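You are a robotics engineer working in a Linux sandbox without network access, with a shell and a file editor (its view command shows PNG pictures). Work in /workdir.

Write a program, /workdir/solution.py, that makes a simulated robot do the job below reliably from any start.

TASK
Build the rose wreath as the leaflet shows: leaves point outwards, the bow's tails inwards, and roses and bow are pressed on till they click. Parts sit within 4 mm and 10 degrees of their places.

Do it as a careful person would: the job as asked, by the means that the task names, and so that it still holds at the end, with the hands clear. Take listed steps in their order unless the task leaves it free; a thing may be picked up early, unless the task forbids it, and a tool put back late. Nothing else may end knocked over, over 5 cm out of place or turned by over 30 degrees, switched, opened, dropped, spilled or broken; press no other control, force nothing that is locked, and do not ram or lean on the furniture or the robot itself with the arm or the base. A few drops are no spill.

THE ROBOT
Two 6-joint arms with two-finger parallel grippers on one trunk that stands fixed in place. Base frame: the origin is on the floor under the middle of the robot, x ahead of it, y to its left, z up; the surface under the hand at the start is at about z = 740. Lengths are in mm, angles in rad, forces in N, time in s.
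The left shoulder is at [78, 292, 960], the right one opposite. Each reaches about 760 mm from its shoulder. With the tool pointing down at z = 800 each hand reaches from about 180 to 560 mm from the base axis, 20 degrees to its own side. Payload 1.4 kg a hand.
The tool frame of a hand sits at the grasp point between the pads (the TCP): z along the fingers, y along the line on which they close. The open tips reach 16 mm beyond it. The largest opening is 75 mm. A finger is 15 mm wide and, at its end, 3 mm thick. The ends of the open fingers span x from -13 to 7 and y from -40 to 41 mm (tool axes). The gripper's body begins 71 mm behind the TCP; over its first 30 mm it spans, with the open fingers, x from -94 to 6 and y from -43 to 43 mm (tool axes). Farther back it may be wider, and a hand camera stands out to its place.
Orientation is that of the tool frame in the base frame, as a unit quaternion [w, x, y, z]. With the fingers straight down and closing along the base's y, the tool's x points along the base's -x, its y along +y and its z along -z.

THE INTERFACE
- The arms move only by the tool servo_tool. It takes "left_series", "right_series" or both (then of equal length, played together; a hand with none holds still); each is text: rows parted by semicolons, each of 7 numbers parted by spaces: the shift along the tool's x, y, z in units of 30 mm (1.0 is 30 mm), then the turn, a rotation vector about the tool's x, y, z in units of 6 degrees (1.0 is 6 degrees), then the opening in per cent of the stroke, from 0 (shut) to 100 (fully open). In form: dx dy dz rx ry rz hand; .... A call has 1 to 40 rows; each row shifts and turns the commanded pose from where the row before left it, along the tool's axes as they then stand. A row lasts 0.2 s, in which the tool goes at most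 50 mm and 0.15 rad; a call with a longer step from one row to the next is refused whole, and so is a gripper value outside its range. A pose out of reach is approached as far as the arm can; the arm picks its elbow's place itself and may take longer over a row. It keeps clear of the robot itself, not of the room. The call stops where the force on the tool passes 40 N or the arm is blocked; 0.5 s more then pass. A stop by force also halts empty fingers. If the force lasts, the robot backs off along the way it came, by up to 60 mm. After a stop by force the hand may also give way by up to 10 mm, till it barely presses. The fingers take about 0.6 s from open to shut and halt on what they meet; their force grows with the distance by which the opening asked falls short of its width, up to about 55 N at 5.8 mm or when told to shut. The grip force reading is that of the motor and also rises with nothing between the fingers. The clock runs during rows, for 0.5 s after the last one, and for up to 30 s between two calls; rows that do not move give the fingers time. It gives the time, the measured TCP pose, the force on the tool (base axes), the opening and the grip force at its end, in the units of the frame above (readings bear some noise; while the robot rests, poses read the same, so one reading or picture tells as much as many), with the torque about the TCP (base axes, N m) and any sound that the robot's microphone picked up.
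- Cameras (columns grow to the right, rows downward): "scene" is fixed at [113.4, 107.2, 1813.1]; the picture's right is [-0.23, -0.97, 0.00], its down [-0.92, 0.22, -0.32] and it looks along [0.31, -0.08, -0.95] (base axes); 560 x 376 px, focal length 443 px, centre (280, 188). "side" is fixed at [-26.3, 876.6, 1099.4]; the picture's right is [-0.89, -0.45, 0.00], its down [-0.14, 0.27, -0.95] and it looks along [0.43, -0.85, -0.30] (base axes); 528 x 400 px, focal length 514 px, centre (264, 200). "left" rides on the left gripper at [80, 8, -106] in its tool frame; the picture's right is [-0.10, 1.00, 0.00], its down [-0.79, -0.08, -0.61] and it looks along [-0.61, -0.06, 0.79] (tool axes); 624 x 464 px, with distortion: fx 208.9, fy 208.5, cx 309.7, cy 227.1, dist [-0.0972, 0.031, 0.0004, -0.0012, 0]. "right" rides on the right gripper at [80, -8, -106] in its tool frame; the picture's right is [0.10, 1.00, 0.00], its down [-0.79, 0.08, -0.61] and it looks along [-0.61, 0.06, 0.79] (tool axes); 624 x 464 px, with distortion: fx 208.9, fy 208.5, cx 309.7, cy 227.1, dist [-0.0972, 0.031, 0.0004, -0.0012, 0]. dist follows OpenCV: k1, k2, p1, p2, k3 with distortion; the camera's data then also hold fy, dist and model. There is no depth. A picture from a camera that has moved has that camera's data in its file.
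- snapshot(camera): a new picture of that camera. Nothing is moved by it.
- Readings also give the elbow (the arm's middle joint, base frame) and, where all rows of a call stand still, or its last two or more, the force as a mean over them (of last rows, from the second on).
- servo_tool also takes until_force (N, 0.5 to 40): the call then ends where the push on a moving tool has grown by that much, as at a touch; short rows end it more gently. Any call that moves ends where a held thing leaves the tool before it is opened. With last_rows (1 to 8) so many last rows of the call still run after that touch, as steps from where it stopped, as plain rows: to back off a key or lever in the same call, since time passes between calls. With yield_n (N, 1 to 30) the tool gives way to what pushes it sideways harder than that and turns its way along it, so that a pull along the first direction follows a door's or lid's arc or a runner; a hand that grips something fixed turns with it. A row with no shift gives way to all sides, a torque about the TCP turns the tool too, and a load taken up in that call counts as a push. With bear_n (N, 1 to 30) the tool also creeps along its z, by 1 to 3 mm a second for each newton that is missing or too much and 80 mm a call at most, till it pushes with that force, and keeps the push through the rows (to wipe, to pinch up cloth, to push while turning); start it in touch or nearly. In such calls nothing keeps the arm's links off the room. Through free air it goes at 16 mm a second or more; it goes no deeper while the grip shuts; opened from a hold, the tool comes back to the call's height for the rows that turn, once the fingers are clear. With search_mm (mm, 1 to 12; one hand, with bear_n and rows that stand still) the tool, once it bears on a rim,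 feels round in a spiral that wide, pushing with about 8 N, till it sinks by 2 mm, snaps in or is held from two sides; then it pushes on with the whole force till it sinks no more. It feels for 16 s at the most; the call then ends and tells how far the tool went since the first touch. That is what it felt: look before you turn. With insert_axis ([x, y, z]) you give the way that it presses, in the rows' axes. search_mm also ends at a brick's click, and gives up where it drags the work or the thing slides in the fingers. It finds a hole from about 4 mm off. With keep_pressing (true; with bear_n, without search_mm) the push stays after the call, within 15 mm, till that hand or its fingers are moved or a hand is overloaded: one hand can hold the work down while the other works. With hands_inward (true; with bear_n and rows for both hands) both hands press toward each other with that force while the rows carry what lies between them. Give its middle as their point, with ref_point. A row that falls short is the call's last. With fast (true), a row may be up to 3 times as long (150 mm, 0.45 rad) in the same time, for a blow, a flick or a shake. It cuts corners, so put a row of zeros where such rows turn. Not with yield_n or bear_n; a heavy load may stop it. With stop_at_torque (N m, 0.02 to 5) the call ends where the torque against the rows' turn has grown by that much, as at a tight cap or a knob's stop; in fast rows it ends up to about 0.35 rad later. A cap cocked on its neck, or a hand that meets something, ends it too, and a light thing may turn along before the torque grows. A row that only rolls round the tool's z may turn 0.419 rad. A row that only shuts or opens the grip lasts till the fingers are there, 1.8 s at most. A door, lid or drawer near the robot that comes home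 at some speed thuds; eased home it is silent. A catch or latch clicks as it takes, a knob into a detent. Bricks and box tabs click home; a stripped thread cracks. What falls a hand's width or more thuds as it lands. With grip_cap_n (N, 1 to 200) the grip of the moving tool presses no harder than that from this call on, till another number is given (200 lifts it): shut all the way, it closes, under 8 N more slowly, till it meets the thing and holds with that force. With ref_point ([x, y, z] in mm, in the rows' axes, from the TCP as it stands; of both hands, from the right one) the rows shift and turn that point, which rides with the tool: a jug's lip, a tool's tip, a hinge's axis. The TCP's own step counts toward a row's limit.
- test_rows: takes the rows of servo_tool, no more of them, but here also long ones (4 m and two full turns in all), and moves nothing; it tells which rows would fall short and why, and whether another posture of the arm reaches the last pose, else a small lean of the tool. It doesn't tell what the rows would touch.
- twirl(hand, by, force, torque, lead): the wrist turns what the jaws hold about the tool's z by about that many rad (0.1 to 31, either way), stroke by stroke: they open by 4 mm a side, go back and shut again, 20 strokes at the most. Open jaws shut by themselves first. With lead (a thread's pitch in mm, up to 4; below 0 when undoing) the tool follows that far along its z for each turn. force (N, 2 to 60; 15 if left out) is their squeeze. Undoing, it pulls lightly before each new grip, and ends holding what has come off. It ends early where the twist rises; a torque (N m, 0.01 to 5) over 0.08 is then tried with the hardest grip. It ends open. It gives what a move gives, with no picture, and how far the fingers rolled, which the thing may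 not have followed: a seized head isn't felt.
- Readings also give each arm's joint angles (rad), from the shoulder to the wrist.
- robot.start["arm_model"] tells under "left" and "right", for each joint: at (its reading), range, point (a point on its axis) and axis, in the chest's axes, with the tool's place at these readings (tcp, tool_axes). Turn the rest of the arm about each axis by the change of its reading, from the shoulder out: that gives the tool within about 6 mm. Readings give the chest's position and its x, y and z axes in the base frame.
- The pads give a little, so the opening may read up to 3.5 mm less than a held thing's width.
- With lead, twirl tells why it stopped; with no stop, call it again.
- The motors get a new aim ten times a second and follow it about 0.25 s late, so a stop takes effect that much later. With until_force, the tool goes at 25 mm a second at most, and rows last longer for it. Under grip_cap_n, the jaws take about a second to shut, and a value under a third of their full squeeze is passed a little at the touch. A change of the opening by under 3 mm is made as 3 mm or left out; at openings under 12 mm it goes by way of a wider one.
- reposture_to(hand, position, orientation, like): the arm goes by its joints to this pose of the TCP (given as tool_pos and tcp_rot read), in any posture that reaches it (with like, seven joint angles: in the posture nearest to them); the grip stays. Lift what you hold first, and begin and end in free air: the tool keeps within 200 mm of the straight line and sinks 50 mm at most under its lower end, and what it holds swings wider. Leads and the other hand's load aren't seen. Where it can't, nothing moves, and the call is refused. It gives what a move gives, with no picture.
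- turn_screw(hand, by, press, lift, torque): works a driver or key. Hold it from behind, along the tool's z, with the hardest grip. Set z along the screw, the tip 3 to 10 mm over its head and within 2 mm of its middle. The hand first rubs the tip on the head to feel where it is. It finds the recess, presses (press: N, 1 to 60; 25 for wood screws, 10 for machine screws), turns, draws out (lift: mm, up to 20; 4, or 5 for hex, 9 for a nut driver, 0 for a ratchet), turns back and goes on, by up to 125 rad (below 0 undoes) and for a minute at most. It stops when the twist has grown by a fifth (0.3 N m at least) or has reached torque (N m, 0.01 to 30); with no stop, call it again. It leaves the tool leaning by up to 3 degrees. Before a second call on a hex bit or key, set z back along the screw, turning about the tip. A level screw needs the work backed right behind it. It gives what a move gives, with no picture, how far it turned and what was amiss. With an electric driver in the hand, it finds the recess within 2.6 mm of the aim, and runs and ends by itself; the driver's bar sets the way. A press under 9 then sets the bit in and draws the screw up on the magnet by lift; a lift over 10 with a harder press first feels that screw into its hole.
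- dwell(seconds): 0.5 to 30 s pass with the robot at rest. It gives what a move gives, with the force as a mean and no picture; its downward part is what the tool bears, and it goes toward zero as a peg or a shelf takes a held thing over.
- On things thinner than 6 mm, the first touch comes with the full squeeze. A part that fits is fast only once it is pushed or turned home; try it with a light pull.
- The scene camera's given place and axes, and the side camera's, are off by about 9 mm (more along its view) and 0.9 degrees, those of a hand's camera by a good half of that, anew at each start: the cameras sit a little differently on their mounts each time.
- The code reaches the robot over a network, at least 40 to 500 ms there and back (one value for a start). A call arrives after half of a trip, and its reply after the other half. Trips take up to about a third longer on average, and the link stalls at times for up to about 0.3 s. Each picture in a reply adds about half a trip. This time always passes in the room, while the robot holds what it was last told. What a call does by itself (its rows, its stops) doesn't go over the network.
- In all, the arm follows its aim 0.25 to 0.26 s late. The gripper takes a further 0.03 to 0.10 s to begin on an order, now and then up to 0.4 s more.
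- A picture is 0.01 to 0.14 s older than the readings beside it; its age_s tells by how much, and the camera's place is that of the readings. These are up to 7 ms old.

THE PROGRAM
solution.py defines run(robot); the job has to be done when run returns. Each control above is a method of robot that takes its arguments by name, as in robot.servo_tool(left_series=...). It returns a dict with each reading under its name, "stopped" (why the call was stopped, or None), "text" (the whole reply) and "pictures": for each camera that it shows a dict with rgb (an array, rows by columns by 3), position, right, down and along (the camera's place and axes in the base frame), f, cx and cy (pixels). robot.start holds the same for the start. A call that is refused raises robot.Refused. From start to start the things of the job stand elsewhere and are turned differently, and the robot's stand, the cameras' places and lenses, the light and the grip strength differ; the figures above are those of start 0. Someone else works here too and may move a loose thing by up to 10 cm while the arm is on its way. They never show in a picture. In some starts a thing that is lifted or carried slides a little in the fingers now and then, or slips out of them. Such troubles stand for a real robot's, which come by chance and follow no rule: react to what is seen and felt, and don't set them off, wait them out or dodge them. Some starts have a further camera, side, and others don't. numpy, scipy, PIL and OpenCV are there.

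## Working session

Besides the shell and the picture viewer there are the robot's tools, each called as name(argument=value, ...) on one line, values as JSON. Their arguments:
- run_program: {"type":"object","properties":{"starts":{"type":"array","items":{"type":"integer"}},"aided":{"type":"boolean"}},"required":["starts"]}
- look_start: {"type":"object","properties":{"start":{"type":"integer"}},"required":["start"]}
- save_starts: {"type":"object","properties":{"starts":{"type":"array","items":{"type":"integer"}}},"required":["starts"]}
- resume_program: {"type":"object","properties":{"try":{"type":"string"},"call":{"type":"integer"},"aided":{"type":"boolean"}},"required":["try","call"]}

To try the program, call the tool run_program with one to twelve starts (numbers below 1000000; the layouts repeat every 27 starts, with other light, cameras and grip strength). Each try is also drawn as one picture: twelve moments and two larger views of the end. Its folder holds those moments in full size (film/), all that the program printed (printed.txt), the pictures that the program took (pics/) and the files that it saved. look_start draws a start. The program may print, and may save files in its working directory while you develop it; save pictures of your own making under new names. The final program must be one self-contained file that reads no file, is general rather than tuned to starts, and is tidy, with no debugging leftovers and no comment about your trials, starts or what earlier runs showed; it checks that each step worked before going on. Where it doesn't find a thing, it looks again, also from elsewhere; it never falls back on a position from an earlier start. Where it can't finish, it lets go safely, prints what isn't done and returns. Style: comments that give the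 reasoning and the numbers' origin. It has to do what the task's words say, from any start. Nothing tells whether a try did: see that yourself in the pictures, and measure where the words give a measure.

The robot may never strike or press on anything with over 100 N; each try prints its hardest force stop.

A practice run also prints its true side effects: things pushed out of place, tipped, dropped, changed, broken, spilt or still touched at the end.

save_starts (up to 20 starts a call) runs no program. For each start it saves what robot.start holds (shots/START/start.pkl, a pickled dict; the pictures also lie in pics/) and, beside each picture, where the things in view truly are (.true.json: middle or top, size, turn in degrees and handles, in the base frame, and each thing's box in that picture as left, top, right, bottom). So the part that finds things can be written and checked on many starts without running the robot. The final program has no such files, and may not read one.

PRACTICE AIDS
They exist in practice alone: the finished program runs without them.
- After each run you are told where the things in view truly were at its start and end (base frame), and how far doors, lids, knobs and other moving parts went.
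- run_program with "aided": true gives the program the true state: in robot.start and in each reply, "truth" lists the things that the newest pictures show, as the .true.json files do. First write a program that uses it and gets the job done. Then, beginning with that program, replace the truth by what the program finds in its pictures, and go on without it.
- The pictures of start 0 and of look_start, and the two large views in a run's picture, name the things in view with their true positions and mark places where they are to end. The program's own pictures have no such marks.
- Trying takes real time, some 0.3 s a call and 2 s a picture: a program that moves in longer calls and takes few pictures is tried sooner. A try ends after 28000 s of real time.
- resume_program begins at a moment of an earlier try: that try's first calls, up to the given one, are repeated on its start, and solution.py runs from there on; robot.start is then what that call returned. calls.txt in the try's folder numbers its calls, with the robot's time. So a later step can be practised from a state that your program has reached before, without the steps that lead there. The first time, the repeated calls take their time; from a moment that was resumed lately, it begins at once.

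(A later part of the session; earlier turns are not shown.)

```bash
cd /workdir && ls && wc -l src/*
```

```text
arcs.py
ba.py
ba_run.py
build.py
cal1.py
cal2.py
cal3.py
check.py
dev.py
ed.py
exps
findtest.py
fing.py
fit_leaf.py
fit_rb.py
hard.py
kin0.py
leaves.py
lg.sh
lib.py
log.sh
mkset.py
montage.py
pics
plot.py
pushes.py
raw.py
reach.py
reach2.py
rect.py
refind.py
roses.py
runs
seen.py
shapefit.py
shapes0.py
shots
side.py
solution.py
src
src_old2
src_old3
sset.py
start0
t_.py
tmp
truth.py
v.py
views.py
why.py
wit.py
   193 src/a_base.py
   228 src/b_arm.py
   331 src/c_vision.py
   141 src/d_shapes.py
   128 src/e_calib.py
   107 src/f_space.py
   219 src/fa_find.py
   295 src/g_grasps.py
   259 src/h_bench.py
   164 src/i_wreath.py
   211 src/j_fitting.py
   318 src/k_build.py
  2594 total
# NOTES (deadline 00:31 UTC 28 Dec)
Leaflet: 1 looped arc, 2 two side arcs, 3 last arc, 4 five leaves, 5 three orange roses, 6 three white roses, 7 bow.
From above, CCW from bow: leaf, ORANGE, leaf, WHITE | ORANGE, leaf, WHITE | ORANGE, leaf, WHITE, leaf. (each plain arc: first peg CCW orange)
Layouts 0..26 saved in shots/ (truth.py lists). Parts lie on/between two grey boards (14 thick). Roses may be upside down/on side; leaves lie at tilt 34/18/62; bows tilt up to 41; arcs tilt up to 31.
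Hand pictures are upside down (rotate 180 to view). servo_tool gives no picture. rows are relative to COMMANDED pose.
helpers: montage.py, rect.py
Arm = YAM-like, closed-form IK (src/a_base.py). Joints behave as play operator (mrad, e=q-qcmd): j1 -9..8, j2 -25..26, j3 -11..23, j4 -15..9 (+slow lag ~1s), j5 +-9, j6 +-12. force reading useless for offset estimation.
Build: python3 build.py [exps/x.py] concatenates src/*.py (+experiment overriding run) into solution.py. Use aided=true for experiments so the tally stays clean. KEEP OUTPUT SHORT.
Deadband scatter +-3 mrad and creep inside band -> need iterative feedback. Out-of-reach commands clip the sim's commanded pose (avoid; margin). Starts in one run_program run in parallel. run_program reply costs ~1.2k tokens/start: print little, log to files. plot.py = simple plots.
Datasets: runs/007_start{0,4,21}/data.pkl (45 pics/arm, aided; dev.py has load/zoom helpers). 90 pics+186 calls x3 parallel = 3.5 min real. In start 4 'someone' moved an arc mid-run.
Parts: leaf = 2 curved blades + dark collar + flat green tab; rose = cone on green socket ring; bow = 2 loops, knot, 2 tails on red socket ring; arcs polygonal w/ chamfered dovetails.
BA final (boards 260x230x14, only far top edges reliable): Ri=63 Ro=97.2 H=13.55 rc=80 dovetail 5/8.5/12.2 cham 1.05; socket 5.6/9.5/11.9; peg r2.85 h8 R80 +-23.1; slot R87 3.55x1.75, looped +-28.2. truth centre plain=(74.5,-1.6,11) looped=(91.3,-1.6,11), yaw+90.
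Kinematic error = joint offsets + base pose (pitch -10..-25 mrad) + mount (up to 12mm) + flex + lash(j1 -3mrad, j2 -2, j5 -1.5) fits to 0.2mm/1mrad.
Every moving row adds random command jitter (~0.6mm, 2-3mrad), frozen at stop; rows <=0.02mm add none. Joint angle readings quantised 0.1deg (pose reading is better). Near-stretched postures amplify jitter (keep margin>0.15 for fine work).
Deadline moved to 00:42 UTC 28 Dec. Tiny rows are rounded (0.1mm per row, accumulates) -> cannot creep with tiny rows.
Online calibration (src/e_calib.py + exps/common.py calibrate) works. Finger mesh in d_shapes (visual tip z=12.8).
34 7
res 0.162 4672 tw=2.93(0.08) tt=1.21(0.31) tl=11.31(0.28) cw=3.43(0.08) ct=1.46(0.08) ch=8.50(0.01) x0=-1.07(0.23) y0=1.66(0.26) z0=7.49(0.39) phi=0.32(0.01) L=48.16(0.37) h1=27.25(5.77) h2=-16.24(5.87) h3=1.59(4.37) W=9.39(0.07) pw=0.85(0.01) qw=0.83(0.03) fold=0.14(0.17) fold2=-0.04(0.25) r0=-0.01(0.01) r1=0.04(0.06) bend=-1.00(0.14)
```

```bash
cd /workdir && cat src/g_grasps.py
```

```text
# ---------------------------------------------------------------- grasps

APPROACH = 38.0  # the straight run along the fingers before a grasp and after a release


def grips(kind):
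    """Pairs of faces that the fingers can close on: middle, direction, width, cost, and whether the part can be fitted so."""
    across = [rot_z(angle)[:, 0] for angle in np.arange(0, 180, 15) * DEG]
    if kind in ROSES:
        return [([0, 0, 20], [1, 0, 0], 44, 0, True), ([0, 0, 4], [1, 0, 0], 26, 0.8, False)]
    if kind == "leaf":
        return [([24, 0, 17.3], [0, 1, 0], 37.2, 0, True), ([0, 0, 0], [0, 1, 0], 6.9, 1.5, False), ([0, 0, -4], [1, 0, 0], 3, 2, False)] + \
               [([25, 12 * side, 18], unit(np.array([-0.25, -0.2 * side, 1])), 3, 2, False) for side in (-1, 1)]
    if kind == "bow":
        return [([0, 0, 20], [1, 0, 0], 19, 0.2, True), ([0, 0, 18], [0, 1, 0], 62.6, 0, True)] + \
               [([0, 0, 4], way, 26, 1.5, False) for way in across[::2]]
    return [([*polar(RING_MID, angle), 9.5], rot_z(angle * DEG)[:, 0], 34.6, abs(angle) / 30, True) for angle in (0, -15, 15, -29, 29)] + \
           [([*polar(RING_MID, angle), 18.5], way, 5.7, 2.5, False) for angle in PEGS[kind] for way in across]


class Grasps:
    """All the ways to hold one kind of part, as tool poses in the part's frame."""

    DEPTHS = {5: 0.0, 8: 0.05, 11: 0.25, 13: 0.6}  # the tool's z at the contact, and the cost of so little overlap
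    # For a part that is hard to reach, a grasp may be askew, or to one side so that one finger passes it closely.
    # The part then lines up as the fingers close.  The numbers are a turn in degrees and a shift along the tool's y.
    SKEWS = [(0 * UP, 0)] + [(rot_y(way) @ [angle, 0, 0], 0) for angle in (12, 24) for way in np.arange(0, 360, 60) * DEG] + \
            [(np.array([angle, 0, 0]), aside) for angle in (-24, -12, 0, 12, 24) for aside in (-4, 4)]

    def __init__(self, kind):
        self.points = thin(SHAPES[kind].surface, 2.5 if kind != "leaf" else 1.5).astype(np.float32)
        # A rose is the same at every turn about its axis.
        self.turns = np.array([pose(rot_z(angle * DEG)) for angle in range(0, 360, 15 if kind in ROSES else 360)])
        rounds = np.array([rot_y(angle) @ rot_z(flip) for angle in np.arange(0, 360, 7.5) * DEG for flip in (0, np.pi)])
        columns = []
        for grip, (middle, way, width, cost, fits) in enumerate(grips(kind)):
            frame = Rotation.align_vectors([way], [[0, 1, 0]])[0].as_matrix()
            for depth, shallow in self.DEPTHS.items():
                straight = stack(frame @ rounds, middle) @ pose(None, [0, 0, -depth])
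                for skew, aside in self.SKEWS[:1 if cost > 2 else 13 if kind in ROSES else None]:
                    angle = np.linalg.norm(skew)
                    turns = frame @ rounds @ rot(skew * DEG) if aside else frame @ rot(skew * DEG) @ rounds
                    tools = stack(turns, middle) @ pose(None, [0, aside, -depth])
                    numbers = width, cost + shallow + angle / 6 + 0.3 * abs(aside), fits and angle < 15, grip, aside
                    columns.append((tools.astype(np.float32), straight.astype(np.float32), *(np.full(len(rounds), x) for x in numbers)))
        self.tools, self.held, self.widths, self.costs, self.fits, self.grip, self.aside = (np.concatenate(column) for column in zip(*columns))
        # From above, a rose's petals hide its socket from the hand's camera, and so its tilt.
        self.blind = (kind in ROSES) * 0.7 * ramp(unit(spread_out(self.held, np.array([[80, 0, -106]]))[:, 0])[:, 2], 0.75, 0.95)
        self.needs, self.skewed = np.full(len(self.tools), -1.0), (self.tools != self.held).any((1, 2))

    def spans(self, tools, beside):
        """How far the part reaches towards either finger; endless if it meets the body."""
        local = (self.points - tools[:, None, :3, 3]) @ tools[:, :3, :3]
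        x, y, z = np.moveaxis(local, -1, 0)
        between_fingers = (z < 16 + beside) & (x < 7 + beside) & (x > finger_back(z) - beside)
        return np.where(z.min(1) < -55, np.inf, [np.where(between_fingers, side * y, -75).max(1) for side in (-1, 1)])

    def opening(self, chosen):
        """The opening that each grasp needs; endless where the fingers would close on something else, or slip over an edge."""
        unknown = np.unique(chosen[self.needs[chosen] < 0])
        for some in np.array_split(unknown, len(unknown) // 200 + 1):
            wide = 2 * self.spans(self.tools[some], 3.0).max(0)
            sound = (2 * self.spans(self.held[some], 0.5).max(0) < self.widths[some] + 4) & (wide < 67)
            sound &= ~self.skewed[some] | (self.spans(self.tools[some], -2.0).sum(0) > 0.88 * self.widths[some] - 2.5)
            self.needs[some] = np.where(sound, np.minimum(wide + 14 - 2 * np.abs(self.aside[some]), 75), np.inf)
        return self.needs[chosen]


grasps_of = functools.lru_cache(Grasps)


def leaning(arm, point, angles):
    """Turns of a tool at a point, from how far it points outwards and sideways and how it is rolled."""
    out, side, roll = angles.T
    azimuth = np.arctan2(*(point[:2] - arm.kin.foot)[::-1])
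    return (Rotation.from_euler("ZYX", np.c_[azimuth + 0 * out, -out, side]) * Rotation.from_rotvec(np.outer(roll, UP))).as_matrix() @ TOOL_DOWN


def effort(arm, T, width, least):
    """What it costs an arm to work at each tool pose; endless if a joint has less room than the least."""
    costs = np.full(len(T), np.inf)
    likely = np.flatnonzero((T[:, 2, 2] < -0.5) & (T[:, 2, 3] + 16 * T[:, 2, 2] - np.abs(T[:, 2, 1]) * (width / 2 + 3) > TABLE - 3))
    if len(likely):
        room = np.minimum(arm.room(T[likely]), arm.room(T[likely] @ pose(None, [0, 0, -APPROACH])))
        # The joints' jitter grows as the arm nears a stop or stretches out.
        costs[likely] = np.where(room > least, 5 * np.maximum(0.2 - room, 0) + 15 * np.maximum(0.06 - room, 0) + 2 * (1 + T[likely, 2, 2]), np.inf)
    return costs


def hindrance(T, opening, width, heights, give):
    """What the things around add to that, when the hand comes in along its fingers and shuts them; give is taken off the margins."""
    back = [T @ pose(None, [0, 0, -APPROACH * share]) for share in (0.3, 0.65, 1)]
    good = np.isfinite(opening)
    for poses, widths in ((T, opening), (T, width), *((poses, opening) for poses in back)):
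        good[good] = heights.free(poses[good], widths[good], -give, -1.5 * give)
    roomy = good.copy()
    roomy[good] = heights.free(T[good], opening[good], 4, 1.5) & heights.free(back[0][good], opening[good], 4, 3)
    return np.where(good, 0.8 * ~roomy, np.inf)


def takes(arm, grasps, P, chosen, tools, heights, least=-0.04, extra=None, give=0.0):
    """For each pose of a part and each chosen grasp: the least cost over the part's turns, and the tool pose that has it.

    Where an extra cost for each pair is given, only the cheapest pair of all is sure to be worked out."""
    T = (P[:, None, None] @ grasps.turns @ tools[:, None]).astype(np.float32)
    shape, T = T.shape[:3], T.reshape(-1, 4, 4)
    numbers = np.broadcast_to(chosen[:, None], shape).ravel()
    bounds = effort(arm, T, grasps.widths[numbers], least) + (0 if extra is None else np.repeat(extra.ravel(), shape[2]))
    order, costs = np.argsort(bounds)[:np.isfinite(bounds).sum()], np.full(len(T), np.inf)
    for begin in range(0, len(order), 500):
        some = order[begin:begin + 500]
        if extra is not None and costs.min() <= bounds[some[0]]:
            break
        # A part never lies in the fingers quite as planned, which is what the margins were for.
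        costs[some] = bounds[some] + hindrance(T[some], grasps.opening(numbers[some]), grasps.widths[numbers[some]], heights, give + 2 * bool(arm.load))
    best = costs.reshape(shape).argmin(2) + shape[2] * np.arange(shape[0] * shape[1]).reshape(shape[:2])
    return costs[best], T[best].astype(float)


def varied(tools, costs, count):
    """The cheapest of each bunch of grasps that point alike."""
    order, cell = np.argsort(costs)[:np.isfinite(costs).sum()], 0.15
    while len(order) > count:
        features = np.c_[tools[order, :3, 2] / cell, tools[order, :3, 0] / 1.2, tools[order, :3, 3] / (150 * cell)]
        order, cell = order[np.sort(np.unique(features.round(), axis=0, return_index=True)[1])], cell * 1.3
        if cell > 1:
            break
    return order[:count]


class Planner:
    """Works out the next move for one loose part: to a seat, or to a spot from which it can be brought there."""

    DETOUR = 3.0  # the cost of putting a part down and taking it up again

    def __init__(self, arms, part, seats, direct, heights, reserved, spots):
        """seats holds, for each way to fit the part, the poses that it goes through; direct tells whether it is due.

        reserved is heights with the wreath's place filled, and spots are places to put it down, each with a cost."""
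        self.arms, self.part, self.seats, self.direct = arms, part, seats, direct
        self.heights, self.reserved, self.spots, self.grasps = heights, reserved, spots, grasps_of(part.kind)

    def seating(self, arm, chosen, tools):
        """For each seat and grasp, the cost of fitting the part so, and the tool's pose."""
        give = 1.5 * (self.part.setbacks >= 1)  # a seat between other parts may leave little room
        costs, T = takes(arm, self.grasps, np.concatenate(self.seats), chosen, tools, self.heights, 0.03 if arm.load else 0.12, give=give)
        costs += 4 * np.maximum(0.3 - arm.room(T), 0)  # this is the finest work
        costs, T = (each.reshape(self.seats.shape[:2] + each.shape[1:]) for each in (costs, T))
        return np.where(self.grasps.fits[chosen], costs.mean(1) + self.grasps.blind[chosen], np.inf), T[:, -1]

    def onward(self, P, spots):
        """What it will cost to go on from each pose, perhaps by way of others among them; spots are the costs of lying there."""
        grasps, taking, ends = self.grasps, [], []
        plain = np.flatnonzero(grasps.fits & (grasps.costs < 0.55) & (grasps.tools[:, 2, 2] < 0.1))
        for arm in self.arms:
            rest = self.seating(arm, plain, grasps.held[plain])[0].min(0)
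            some = varied(grasps.tools[plain], np.minimum(rest, 9) + grasps.costs[plain], 36)
            taking.append(takes(arm, grasps, P, plain[some], grasps.tools[plain[some]], self.heights, 0.05)[0] + grasps.costs[plain[some]])
            ends.append(rest[some])
        taking, ends = np.hstack(taking), np.concatenate(ends)
        for _ in range(3):
            costs = (taking + ends).min(1)
            ends = np.minimum(ends, self.DETOUR + (taking + (costs + spots)[:, None]).min(0, initial=np.inf))
        # Where no plain grasp leads on, nearer and more upright is better.
        distance = np.linalg.norm(P[:, :2, 3] - self.seats[:, -1, :2, 3].mean(0), axis=1)
        return np.where(np.isfinite(costs), costs, 3 * self.DETOUR + distance / 100 + 2 * (1 - P[:, 2, 2])) + spots

    def releases(self):
        """Poses in which the part may be let go, and what each costs; it may lean, as long as it falls the right way."""
        kind, poses, costs = self.part.kind, [], []
        # A part that lies the wrong way up may have to be turned in two goes.
        tilts = RESTS[kind][:1] + [tilt for tilt in RESTS[kind] if self.part.T[2, 2] < 0.7 and 45 < np.hypot(*tilt) < 90]
        for tilt in tilts:
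            rest, yaws = rot(np.r_[tilt, 0] * DEG), np.arange(0, 360, 30 if any(tilt) or kind not in ROSES else 360) * DEG
            R = np.tile([rot_z(yaw) for yaw in yaws], (len(self.spots), 1, 1))
            spots = np.repeat(self.spots, len(yaws), 0)
            P = resting(self.part.shape, R @ rest, spots[:, :2], self.heights)
            under = self.reserved.under(spread_out(P, self.part.shape.sparse), 8)
            flat = (np.ptp(under, axis=1) < 1) & (under[:, 0] < BOARD_TOP + 1)
            R, spots, onward = R[flat], spots[flat], self.onward(P[flat], spots[flat, 2])
            leans = np.vstack([0 * UP, circle(18, 0, 4)])
            if kind == "leaf" and len(tilts) > 1 and tilt == tilts[0]:  # it only topples over its tips from 68 degrees on
                leans = np.vstack([leans, circle(34, 0, 8), [0, 50, 0]])
            for lean in leans * DEG:
                poses.append(resting(self.part.shape, R @ rot(lean) @ rest, spots[:, :2], self.heights))
                costs.append(self.DETOUR + onward + 4 * np.linalg.norm(lean))
        return pose(None, 1.5 * UP) @ np.concatenate(poses), np.concatenate(costs)

    def deliver(self, arm, chosen, tools, spent):
        """The cheapest end for any of some grasps: the cost, the grasp's place in the list, the tool's pose and the seat's number."""
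        best = (np.inf, None, None, None)
        if self.direct:
            costs, T = self.seating(arm, chosen, tools)
            seat, i = np.unravel_index((costs + spent).argmin(), costs.shape)
            best = (costs[seat, i] + spent[i], i, T[seat, i], seat)
        if best[0] > spent.min() + self.DETOUR + 0.5 and len(self.releases[1]):
            some = varied(tools, spent, 36)
            costs, T = takes(arm, self.grasps, self.releases[0], chosen[some], tools[some], self.heights, -0.03 if arm.load else 0.03, self.releases[1][:, None] + spent[some])
            spot, i = np.unravel_index(costs.argmin(), costs.shape)
            best = min(best, (costs[spot, i], some[i], T[spot, i], None), key=lambda each: each[0])
        return best

    def plan(self):
        """The cost of the whole move, the arm, the grasp and the tool's pose at the part; awkward grasps are only tried in need."""
        grasps, best = self.grasps, (np.inf, None, None, None)
        fixed = slotted(self.part.shape, self.part.T)
        for low, high in ((0, 0.7), (0.7, 2.4), (2.4, 9)):
            if best[0] < low + self.DETOUR + 1:
                break
            chosen, options = np.flatnonzero((grasps.costs >= low) & (grasps.costs < high) & ~(grasps.skewed & fixed)), []
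            for arm in self.arms:
                (costs,), (T,) = takes(arm, grasps, self.part.T[None], chosen, grasps.tools[chosen], self.heights)
                spent = costs + grasps.costs[chosen] + 1.5 * np.array([(arm.side, grasps.grip[i]) in self.part.failed for i in chosen])
                good = varied(grasps.tools[chosen], spent, 250)
                options += [(spent[good].min(), arm, chosen[good], spent[good], T[good])] if len(good) else []
            for least, arm, numbers, spent, T in sorted(options, key=lambda option: option[0]):
                if least < best[0]:
                    cost, i, _, _ = self.deliver(arm, numbers, grasps.held[numbers], spent)
                    best = (cost, arm, numbers[i], T[i]) if cost < best[0] else best
        return best

    # ---- pushing

    def outlooks(self, moves):
        """What it will cost to take the part up after each of some moves along the table."""
        part, grasps, heights = self.part, self.grasps, self.heights
        rest = rot_z(heading_of(part.T)) @ rot(np.r_[RESTS[part.kind][0], 0] * DEG)
        ends = spread_out(moves, part.middle[None])[:, 0]
        P = resting(part.shape, moves[:, :3, :3] @ rest, ends[:, :2], heights)
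        # Where no plain grasp will do, it is the better the less the arm has to stretch.
        costs = 3 + np.maximum(np.min([np.linalg.norm(ends[:, :2] - arm.kin.foot, axis=1) for arm in self.arms], 0) - 450, 0) / 20
        uneven = np.ptp(heights.under(spread_out(P, part.shape.sparse)), axis=1) > 1
        plain = np.flatnonzero((grasps.costs < 0.55) & (grasps.tools[:, :3, 2] @ rest[2] < -0.5))
        plain = plain[varied(grasps.tools[plain], grasps.costs[plain], 40)]
        for arm in self.arms:
            costs = np.minimum(costs, takes(arm, grasps, P, plain, grasps.tools[plain], heights, 0.05)[0].min(1) + 1.5 * uneven)
        # It must not run into anything higher than what it rests on, nor come nearer to the table's edge than it is or than 50 mm.
        points = apply(part.T, part.shape.sparse)
        level = np.maximum(heights.under(points), np.quantile(heights.under(points), 0.8))
        edge = Heights(0 * heights.top, heights.table).room(np.vstack([part.middle, ends]), 0)
        return np.where(edge[1:] > min(edge[0], 50), costs + 15 * (heights.under(spread_out(moves, points)) > level + 2).mean(1), np.inf)

    def strokes(self):
        """Ways to push the part with a fingertip: where it starts, its move, and the part's own move in part and in full."""
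        part, points = self.part, apply(self.part.T, self.grasps.points)
        spots = part.middle + at_height(grid(*[np.arange(-2.7, 2.7, 0.06) * part.shape.size] * 2), 0)
        spots[:, 2] = self.heights.under(spots, 6) + 1.5
        gaps = np.where(points[:, 2] > spots[:, 2:] + 1.5, cdist(spots[:, :2], points[:, :2]), np.inf)
        ring = np.abs(gaps.min(1) - 10) < 1.2  # the shut tips are 14 by 6 mm
        spots, touched = spots[ring], points[gaps[ring].argmin(1)]
        some = np.unique((spots / (0.25 * part.shape.size)).round(), axis=0, return_index=True)[1]
        for spot, point, skew in ((spots[i], touched[i], skew) for i in some for skew in (-0.55, 0, 0.55)):
            way, turn, moves = rot_z(skew) @ unit((point - spot) * [1, 1, 0]), 0, [np.eye(4)]
            if way @ part.T[:3, 2] > 0 and abs(part.T[2, 1]) > 0.7:  # on its side, it is to topple back, not over
                continue
            # The touched point goes with the finger, and the part swings round it as a dragged thing does, till it slips off.
            for run in range(5, 61, 5):
                lever = rot_z(turn) @ ((point - part.middle) * [1, 1, 0])
                turn += 5 * np.cross(lever, way)[2] / (lever @ lever + 1.2 * part.shape.size ** 2)
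                moves.append(nudge(np.eye(4), np.r_[run * way, turn * UP], point))
                slips = abs(turn - skew) > 0.95
                if run > 10 and (slips or run in (30, 60)):
                    start = point - 10 * way
                    yield np.r_[start[:2], spot[2]], (run + 5) * way, moves[len(moves) * 2 // 3], moves[-1]
                if slips:
                    break

    def push(self):
        """The best push with shut fingers, for a part that is hard to take: its cost, the arm, the tool's first pose and its move."""
        part, best = self.part, (np.inf, None, None, None)
        whole, alone = (heights.including([(part.shape, part.T)]) for heights in (self.heights, Heights()))
        strokes = list(self.strokes())
        if not strokes:
            return best
        starts, moves, *stages = (np.array(column) for column in zip(*strokes))
        outlooks = np.mean([self.outlooks(stage) for stage in stages], 0)
        for arm in self.arms:
            R = leaning(arm, part.middle, grid(np.linspace(-0.2, 1.03, 8), [-0.4, 0, 0.4], np.arange(-1.6, 1.7, 0.4)))
            # The lowest corner of the fingers' end is to be at the start's height.
            T = stack(R, starts[:, None] - 16 * R[:, :, 2] + np.outer(np.abs(R[:, 2, :2]) @ [7, 3], UP)).reshape(-1, 4, 4)
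            ways, costs = np.repeat(moves, len(R), 0), np.repeat(outlooks, len(R)) + effort(arm, T, 0, -0.02)
            for some in np.array_split(np.argsort(costs), len(costs) // 500 + 1):
                if costs[some[0]] >= best[0]:
                    break
                totals = costs[some] + hindrance(T[some], np.zeros(len(some)), np.zeros(len(some)), whole, 0)
                tips = spread_out(stack(np.eye(3), 8 * unit(ways[some])) @ T[some], TIPS)
                touch = np.where(tips[..., 2] < alone.under(tips), tips[..., 2], 0).max(1) - apply(part.T, part.shape.sparse)[:, 2].min()
                totals += np.where(touch > 0, touch / part.shape.size * 4, np.inf)  # a push high up tips a part over
                for share in (0.35, 0.7, 1):
                    later = stack(np.eye(3), share * ways[some]) @ T[some]
                    totals[~self.heights.free(later, 0) | (arm.room(later) < -0.02)] = np.inf
                if totals.min() < best[0]:
                    best = totals.min(), arm, T[some[totals.argmin()]], ways[some[totals.argmin()]]
        return best
```

```bash
cd /workdir && cat src/k_build.py
```

```text
# ---------------------------------------------------------------- the job

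def is_there(guess):
    """Whether a picture bears a guess out, by its edges or else its colours, or shows too little of it to tell."""
    return guess.share > 0.35 or guess.shown.sum() < 40 or cover(guess.shape, guess.views, guess.pivot, 0)(guess.T[None])[0] > 0.6


class Builder:
    """Always works on the leaflet's first unfinished step, one move at a time, from what is known just then."""

    def __init__(self, robot):
        self.bench = Bench(robot)
        self.wreath = Wreath(self.bench)
        self.part = self.origin = None  # the part last handled, and the tool's pose where it was picked up
        self.obstacle = None  # a part that keeps the fingers from another one
        self.mishaps = 0  # with the part that is now in the fingers
        self.step = None  # the leaflet's step that is to be checked once it is done

    def loose_parts(self):
        return [part for part in self.bench.parts if not part.seat]

    def in_the_way(self, part):
        radius = WREATH_RADIUS if self.wreath.arcs else PLACE_RADIUS
        return part is self.obstacle or distances(part, self.wreath.frame[None, :2, 3])[0] < radius and part.setbacks < 4

    # ---- planning

    def ways(self, part):
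        """All the ways to fit a part: the seat, a leaf's low side, and the poses to go through."""
        seats = [seat for seat in self.wreath.seats if seat.kind == part.kind and not seat.part]
        step = next(seats for seats in self.wreath.steps.values() if any(seat.kind == part.kind and not seat.part for seat in seats))
        places = [(seat, self.wreath.place(seat)) for seat in seats if seat in step]
        if part.kind == "looped":  # any heading will do at which the loop lies on the table
            turned = np.array([places[0][1] @ pose(rot_z(angle * DEG)) for angle in range(0, 360, 15)])
            return [(seats[0], 0, [T]) for T in turned[self.bench.ground.clears(turned, part.shape.sparse, 14, -1)]]
        if part.kind == "leaf":
            tab = pose(None, [0, 0, -TAB])
            return [(seat, side, [T @ pose(leaf_tilt(side)) @ inv(tab), T]) for seat, T in places for side in (-1, 1)]
        return [(seat, 0, [T]) for seat, T in places]

    def planner(self, part, direct):
        bench, middle = self.bench, self.wreath.frame[:3, 3]
        heights, boards = bench.heights(part), bench.calibration.boards
        reserved = Heights(heights.top.copy(), heights.table)
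        reserved.top[reserved.within(middle, PLACE_RADIUS + 6)] = TABLE + 50
        # Parts are put down on, between or just behind the boards, where nothing else is kept.
        places = grid(boards[:, 0].mean() + np.arange(-130, 231, 12), np.arange(boards[1, 1] - 110, boards[0, 1] + 110, 12))
        room = np.maximum(reserved.room(places, TABLE), reserved.room(places, BOARD_TOP))
        size = np.ptp(part.shape.sparse[:, :2], axis=0).max() / 2
        costs = np.where(room > min(size + 4, 40), ramp(room, size + 35, size) + np.linalg.norm(places - middle[:2], axis=1) / 400, np.inf)
        if part is self.obstacle:
            costs[np.linalg.norm(places - part.middle[:2], axis=1) < 100] = np.inf
        spots = []
        while len(spots) < 14 and np.isfinite(costs.min()):
            spots.append([*places[costs.argmin()], costs.min()])
            costs[np.linalg.norm(places - spots[-1][:2], axis=1) < 65] = np.inf
        ways = self.ways(part)
        return ways, Planner(bench.arms, part, np.array([way[2] for way in ways]), direct, heights, reserved, np.reshape(spots, (-1, 3)))

    # ---- taking and leaving

    def approach(self, arm, part, T):
        """Bring the tool to a pose at a part.  A last picture on the way in corrects both poses; gives it and the tool's."""
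        bench = self.bench
        bench.travel(arm, T @ pose(None, [0, 0, -APPROACH]))
        view = bench.snap(arm)
        guess = Guess(part.shape, part.T, loose(1.5, 0.015), [view.behind(bench.around(part.middle, part))])
        fit([guess], ROUGH)
        say("    before", twist(part.T, guess.T, part.middle)[:3], guess.met.round(), guess.shown.round(), "%.2f" % cover(part.shape, guess.views, part.middle, 0)(guess.T[None])[0])  #DEV
        mark(guess.views, "before", (part.kind, guess.T))  #DEV
        # If it has been found again after a miss, this picture is at fault: a leaf may show edge on, or shine.
        seen, was_missed = is_there(guess), part.missed
        part.missed = not seen and not was_missed
        if part.missed:
            raise Trouble("the %s may have been moved" % NAMES[part.kind])
        if seen:
            T, part.T = guess.T @ inv(part.T) @ T, guess.T
        arm.go(T @ pose(None, [0, 0, -APPROACH / 2]), 2.5, step=10)
        arm.go(T, 1.5, step=6)
        return view, T

    def push(self, part, arm, T, move):
        """Shove a part with shut fingers.  The joints' friction takes a stroke off its line by up to 5 mm, while a blade's tip
        lies right on the table; so the stroke is first begun in the air, and then aimed against the error that shows there."""
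        arm.opening = 0
        part.pushes += 1
        over = T @ pose(None, [0, 0, -APPROACH])
        self.bench.travel(arm, shifted(over, -14 * unit(move)))
        trim = arm.stroke(arm.tool, over, 0)
        _, T = self.approach(arm, part, T)
        for done in range(3):
            say("    stroke", trim * 1000, (arm.tool - T)[:3, 3] - move * done / 3)  #DEV
            trim = 0.3 * trim + 0.7 * arm.stroke(shifted(T, move * done / 3), shifted(T, move * (done + 1) / 3), trim)
            mark([self.bench.snap(arm)], "push", (part.kind, part.T))  #DEV
        part.T = shifted(part.T, move - 15 * unit(move))
        arm.go(arm.tool @ pose(None, [0, 0, -APPROACH]), step=8)

    def pick(self, arm, part, grasp, T):
        bench, grasps = self.bench, grasps_of(part.kind)
        arm.opening = grasps.needs[grasp] / 0.75
        view, T = self.approach(arm, part, T)
        self.origin, lay = T, part.T
        miss = (inv(arm.tool) @ T)[:3, 3] * [1, 0, 1]  # the closing fingers take out the rest
        arm.grip(0)
        say("    width", arm.width, grasps.widths[grasp], (inv(T) @ arm.tool)[:3, 3], miss)  #DEV
        arm.hold = arm.anchor = shifted(inv(grasps.held[grasp].astype(float)), miss)
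        arm.load, arm.grasp, self.mishaps = part, grasp, 0
        if abs(arm.width + 1 - grasps.widths[grasp]) < 5:  # the pads give a little
            if not slotted(part.shape, part.T) or self.draw_out(arm, view):
                arm.go(bench.raised(arm, arm.tool, T[2, 3] + 30), step=8)
                held = held_pose(arm, [bench.snap(arm)])
                if is_there(held):
                    arm.hold = arm.anchor = inv(arm.tool) @ held.T
                    return
                arm.go(shifted(T, UP), step=6)
        part.failed.add((arm.side, grasps.grip[grasp]))
        self.release(arm)
        part.T = lay
        raise Trouble("the %s was not gripped well" % NAMES[part.kind])

    def draw_out(self, arm, before):
        """Draw a leaf out of a slot.  It leans there as far as it can, so it is set upright first: jammed, it would lift the board."""
        leaf, boards = arm.tool @ arm.hold, self.bench.calibration.boards
        board = lying(boards[np.linalg.norm(boards[:, :2] - leaf[:2, 3], axis=1).argmin()])

        def in_place(view):
            guess = Guess(BOARD, board, loose(0.7, 0.003), [view.behind(self.bench.things())], trust=on_top)
            fit([guess], (2, 2))
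            return guess.share

        for lean in (0, 0), (0, -2.5), (2.5, 0), (-2.5, 0), (0, 2.5):
            R = rot_z(heading_of(leaf)) @ rot(np.r_[lean, 0] * DEG)
            upright = pose(R, apply(leaf, -TAB / 2 * UP) + R @ (TAB / 2 * UP)) @ inv(arm.hold)
            arm.go(upright, step=2, touching=True)
            arm.go(shifted(upright, (TAB + 3) * UP), step=2, touching=True)
            shares = in_place(before), in_place(self.bench.snap(arm))
            say("    drawn out", shares)  #DEV
            if shares[1] > 0.65 * shares[0] - 0.1:
                return True
            arm.go(upright, step=2, touching=True)
        return False

    def release(self, arm):
        part = arm.load
        part.T = arm.tool @ arm.hold
        arm.grip(max(grasps_of(part.kind).needs[arm.grasp], arm.width + 10))
        arm.load = None
        arm.go(arm.tool @ pose(None, [0, 0, -APPROACH]), step=8)

    def put_down(self, arm, T):
        self.bench.travel(arm, self.bench.raised(arm, T, T[2, 3] + 20))
        arm.go(shifted(T, 5 * UP), 2.5, step=8)
        arm.go(T, step=3, touching=True)
        self.release(arm)

    def fetch(self, kind, seats):
        """Choose a part, one that is in the way if there is any, look at it closely and pick it up."""
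        wreath, parts = self.wreath, self.loose_parts()
        parts = [part for part in parts if part.kind != kind and self.in_the_way(part)] or [part for part in parts if part.kind == kind]
        if not parts:
            self.part = None
            self.bench.hunt()
            if any(part.kind == kind for part in self.loose_parts()):
                return
            raise Trouble("no %s is found" % NAMES[kind])
        # The farthest part goes first, while there are the most seats to choose from.
        part = self.part = min(parts, key=lambda part: (part is not self.obstacle, part.setbacks // 2, part is not self.part, not self.in_the_way(part),
                                                        -np.linalg.norm(part.middle - wreath.frame[:3, 3])))
        say("FETCH", part.kind, part.middle, "tilt %.0f" % (tilt_of(part.T) / DEG))  #DEV
        near = [seat for seat in seats if seat.kind == part.kind and kind in ("plain", "leaf")
                and np.linalg.norm(apply(wreath.place(seat), part.shape.middle) - part.middle) < 40]
        views = self.bench.inspect(part, [wreath.place(seat) for seat in near])
        for seat in near:  # after a mishap it may be in its place all the same
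            with contextlib.suppress(Trouble):
                if wreath.confirm(seat, part, views):
                    return wreath.fill(seat, part)
        planner = self.planner(part, part.kind == kind)[1]
        cost, arm, grasp, T = planner.plan()
        # A part easily slips from an awkward grasp, so it is rather pushed to where it can be taken well.
        hopeless = arm is None or planner.grasps.costs[grasp] >= 1.5 and (arm.side, planner.grasps.grip[grasp]) in part.failed
        if (hopeless or planner.grasps.costs[grasp] >= 4) and not slotted(part.shape, part.T) and part.pushes < 2 + hopeless * (1 + part.setbacks):
            outlook, *push = planner.push()
            say("  push %.1f" % outlook, "instead of %.1f" % cost, *([push[0].side, apply(push[1], [0, 0, 16]), push[2], push[1][:3, 2]] if push[0] else []))  #DEV
            if outlook < (np.inf if hopeless else 11):
                return self.push(part, *push)
        if arm is None:
            near = [each for each in self.loose_parts() if each is not part and distances(each, part.middle[None, :2])[0] < 110]
            self.obstacle = min(near, key=lambda each: distances(each, part.middle[None, :2])[0] + 30 * each.setbacks, default=None)
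            raise Trouble("no grasp for the %s" % NAMES[part.kind])
        say("  plan %.1f" % cost, arm.side, "grip", grasps_of(part.kind).grip[grasp], "cost %.1f" % grasps_of(part.kind).costs[grasp], "lean %.0f" % (180 - tilt_of(T) / DEG), "room %.2f" % arm.room(T), "at", part.middle)  #DEV
        self.pick(arm, part, grasp, T)

    def bring(self, arm, kind):
        """Fit the held part if it is due and can be fitted as it is held; else put it down where it can be taken better."""
        part, wreath = arm.load, self.wreath
        ways, planner = self.planner(part, part.kind == kind and self.mishaps < 2)
        cost, _, T, number = planner.deliver(arm, np.array([arm.grasp]), inv(arm.hold)[None], np.zeros(1))
        say("  BRING %.1f" % cost, "seat", None if number is None else (ways[number][0].quarter, ways[number][1]), *([] if T is None else [T[:3, 3], "lean %.0f" % (180 - tilt_of(T) / DEG), "room %.2f" % arm.room(T)]))  #DEV
        if not np.isfinite(cost) or self.mishaps > 3:
            self.put_down(arm, shifted(self.origin, UP))
            raise Trouble("no place for the %s" % NAMES[part.kind])
        self.obstacle = None
        if number is None:
            part.setbacks += 0.5
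            return self.put_down(arm, T)
        seat, side, _ = ways[number]
        if kind == "looped":
            wreath.site = T @ arm.hold
            self.put_down(arm, T)
            self.bench.inspect(part)
            if not wreath.holds(seat, part.T):
                raise Trouble("the looped arc does not lie flat in its place")
            return wreath.fill(seat, part)
        fitting = Fitting(wreath, arm, seat)
        part.failed.add((arm.side, grasps_of(kind).grip[arm.grasp]))  # only matters if it has to be taken again
        if kind == "plain":
            fitting.join_arc()
        elif kind == "leaf":
            fitting.plant_leaf(side)
        else:
            fitting.press_on(T @ arm.hold)
        part.T = fitting.now
        wreath.fill(seat, part)
        self.release(arm)
        self.check(seat, fitting.views())

    def check(self, seat, views):
        """Make sure of a seat.  A part that is not seen in it from any side is taken again, unless it has clicked on or carries others."""
        wreath, part = self.wreath, seat.part
        if wreath.confirm(seat, part, views) or any(wreath.confirm(seat, part, self.bench.close_views(part.middle, count)) for count in (2, 3)):
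            return
        if seat.kind in ("plain", "leaf") and not any(each.host is part for each in self.bench.parts):
            self.part = part
            wreath.empty(seat)
            raise Trouble("the %s does not sit in its place" % NAMES[seat.kind])
        print("In doubt: the %s on quarter %d." % (NAMES[seat.kind], seat.quarter))

    # ---- the whole

    def review(self):
        """Look the whole wreath over, since fitting one part may have disturbed another."""
        self.step = None
        for quarter, arc in self.wreath.arcs.items():
            views = self.bench.close_views(arc.middle)
            for seat in self.wreath.seats:
                if seat.quarter == quarter and seat.part and seat.kind != "looped":
                    self.check(seat, views)

    def recover(self):
        """Open a hand that has lost its part; that part is looked for below it."""
        for arm in self.bench.arms:
            if arm.dropped and arm.load:
                part, T = arm.load, arm.tool @ arm.hold
                part.T = resting(part.shape, T[None, :3, :3], apply(T, part.shape.middle)[None, :2], self.bench.ground)[0]
                arm.load = None
                arm.grip(min(grasps_of(part.kind).needs[arm.grasp], 75))
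                self.bench.inspect(part)
            arm.dropped = False

    def advance(self):
        """Make one move; tells whether there is more to do."""
        wreath = self.wreath
        self.recover()
        if self.step and self.step not in wreath.undone():
            self.review()
        if not wreath.undone():
            return False
        seats = [seat for seat in wreath.steps[wreath.undone()[0]] if not seat.part]
        holding = [arm for arm in self.bench.arms if arm.load]
        if holding:
            self.step = wreath.undone()[0] if wreath.arcs else None
            self.bring(holding[0], seats[0].kind)
        else:
            if not wreath.arcs:
                wreath.choose_site()
            self.fetch(seats[0].kind, seats)
        return True

    def survey(self):
        self.bench.recount(self.bench.calibrate())
        for _ in range(2):
            if self.bench.missing():
                self.bench.hunt()

    def build(self):
        setbacks = 0
        while setbacks < 40 and not (self.part and self.part.setbacks > 10):
            checkpoint(self)  #DEV
            try:
                if not self.advance():
                    return
            except Trouble as trouble:
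                print("Setback:", trouble)
                say("SETBACK", trouble)  #DEV
                setbacks, self.mishaps = setbacks + (1 if self.part else 10), self.mishaps + 1
                if self.part:
                    self.part.setbacks += 1

    def finish(self):
        """Let go of any part where it came from, and take both hands away."""
        for arm in self.bench.arms:
            with contextlib.suppress(Trouble):
                if arm.load:
                    self.put_down(arm, shifted(self.origin, UP))
        for arm in self.bench.arms:
            with contextlib.suppress(Trouble):
                self.bench.park(arm)
        print("Not done: " + ", ".join(self.wreath.undone()) + "." if self.wreath.undone() else "The wreath is built.")


def run(robot):
    builder = Builder(robot)
    try:
        builder.survey()
        builder.build()
    except (Trouble, robot.Refused) as trouble:
        print("Stopped:", trouble)
    builder.finish()
```

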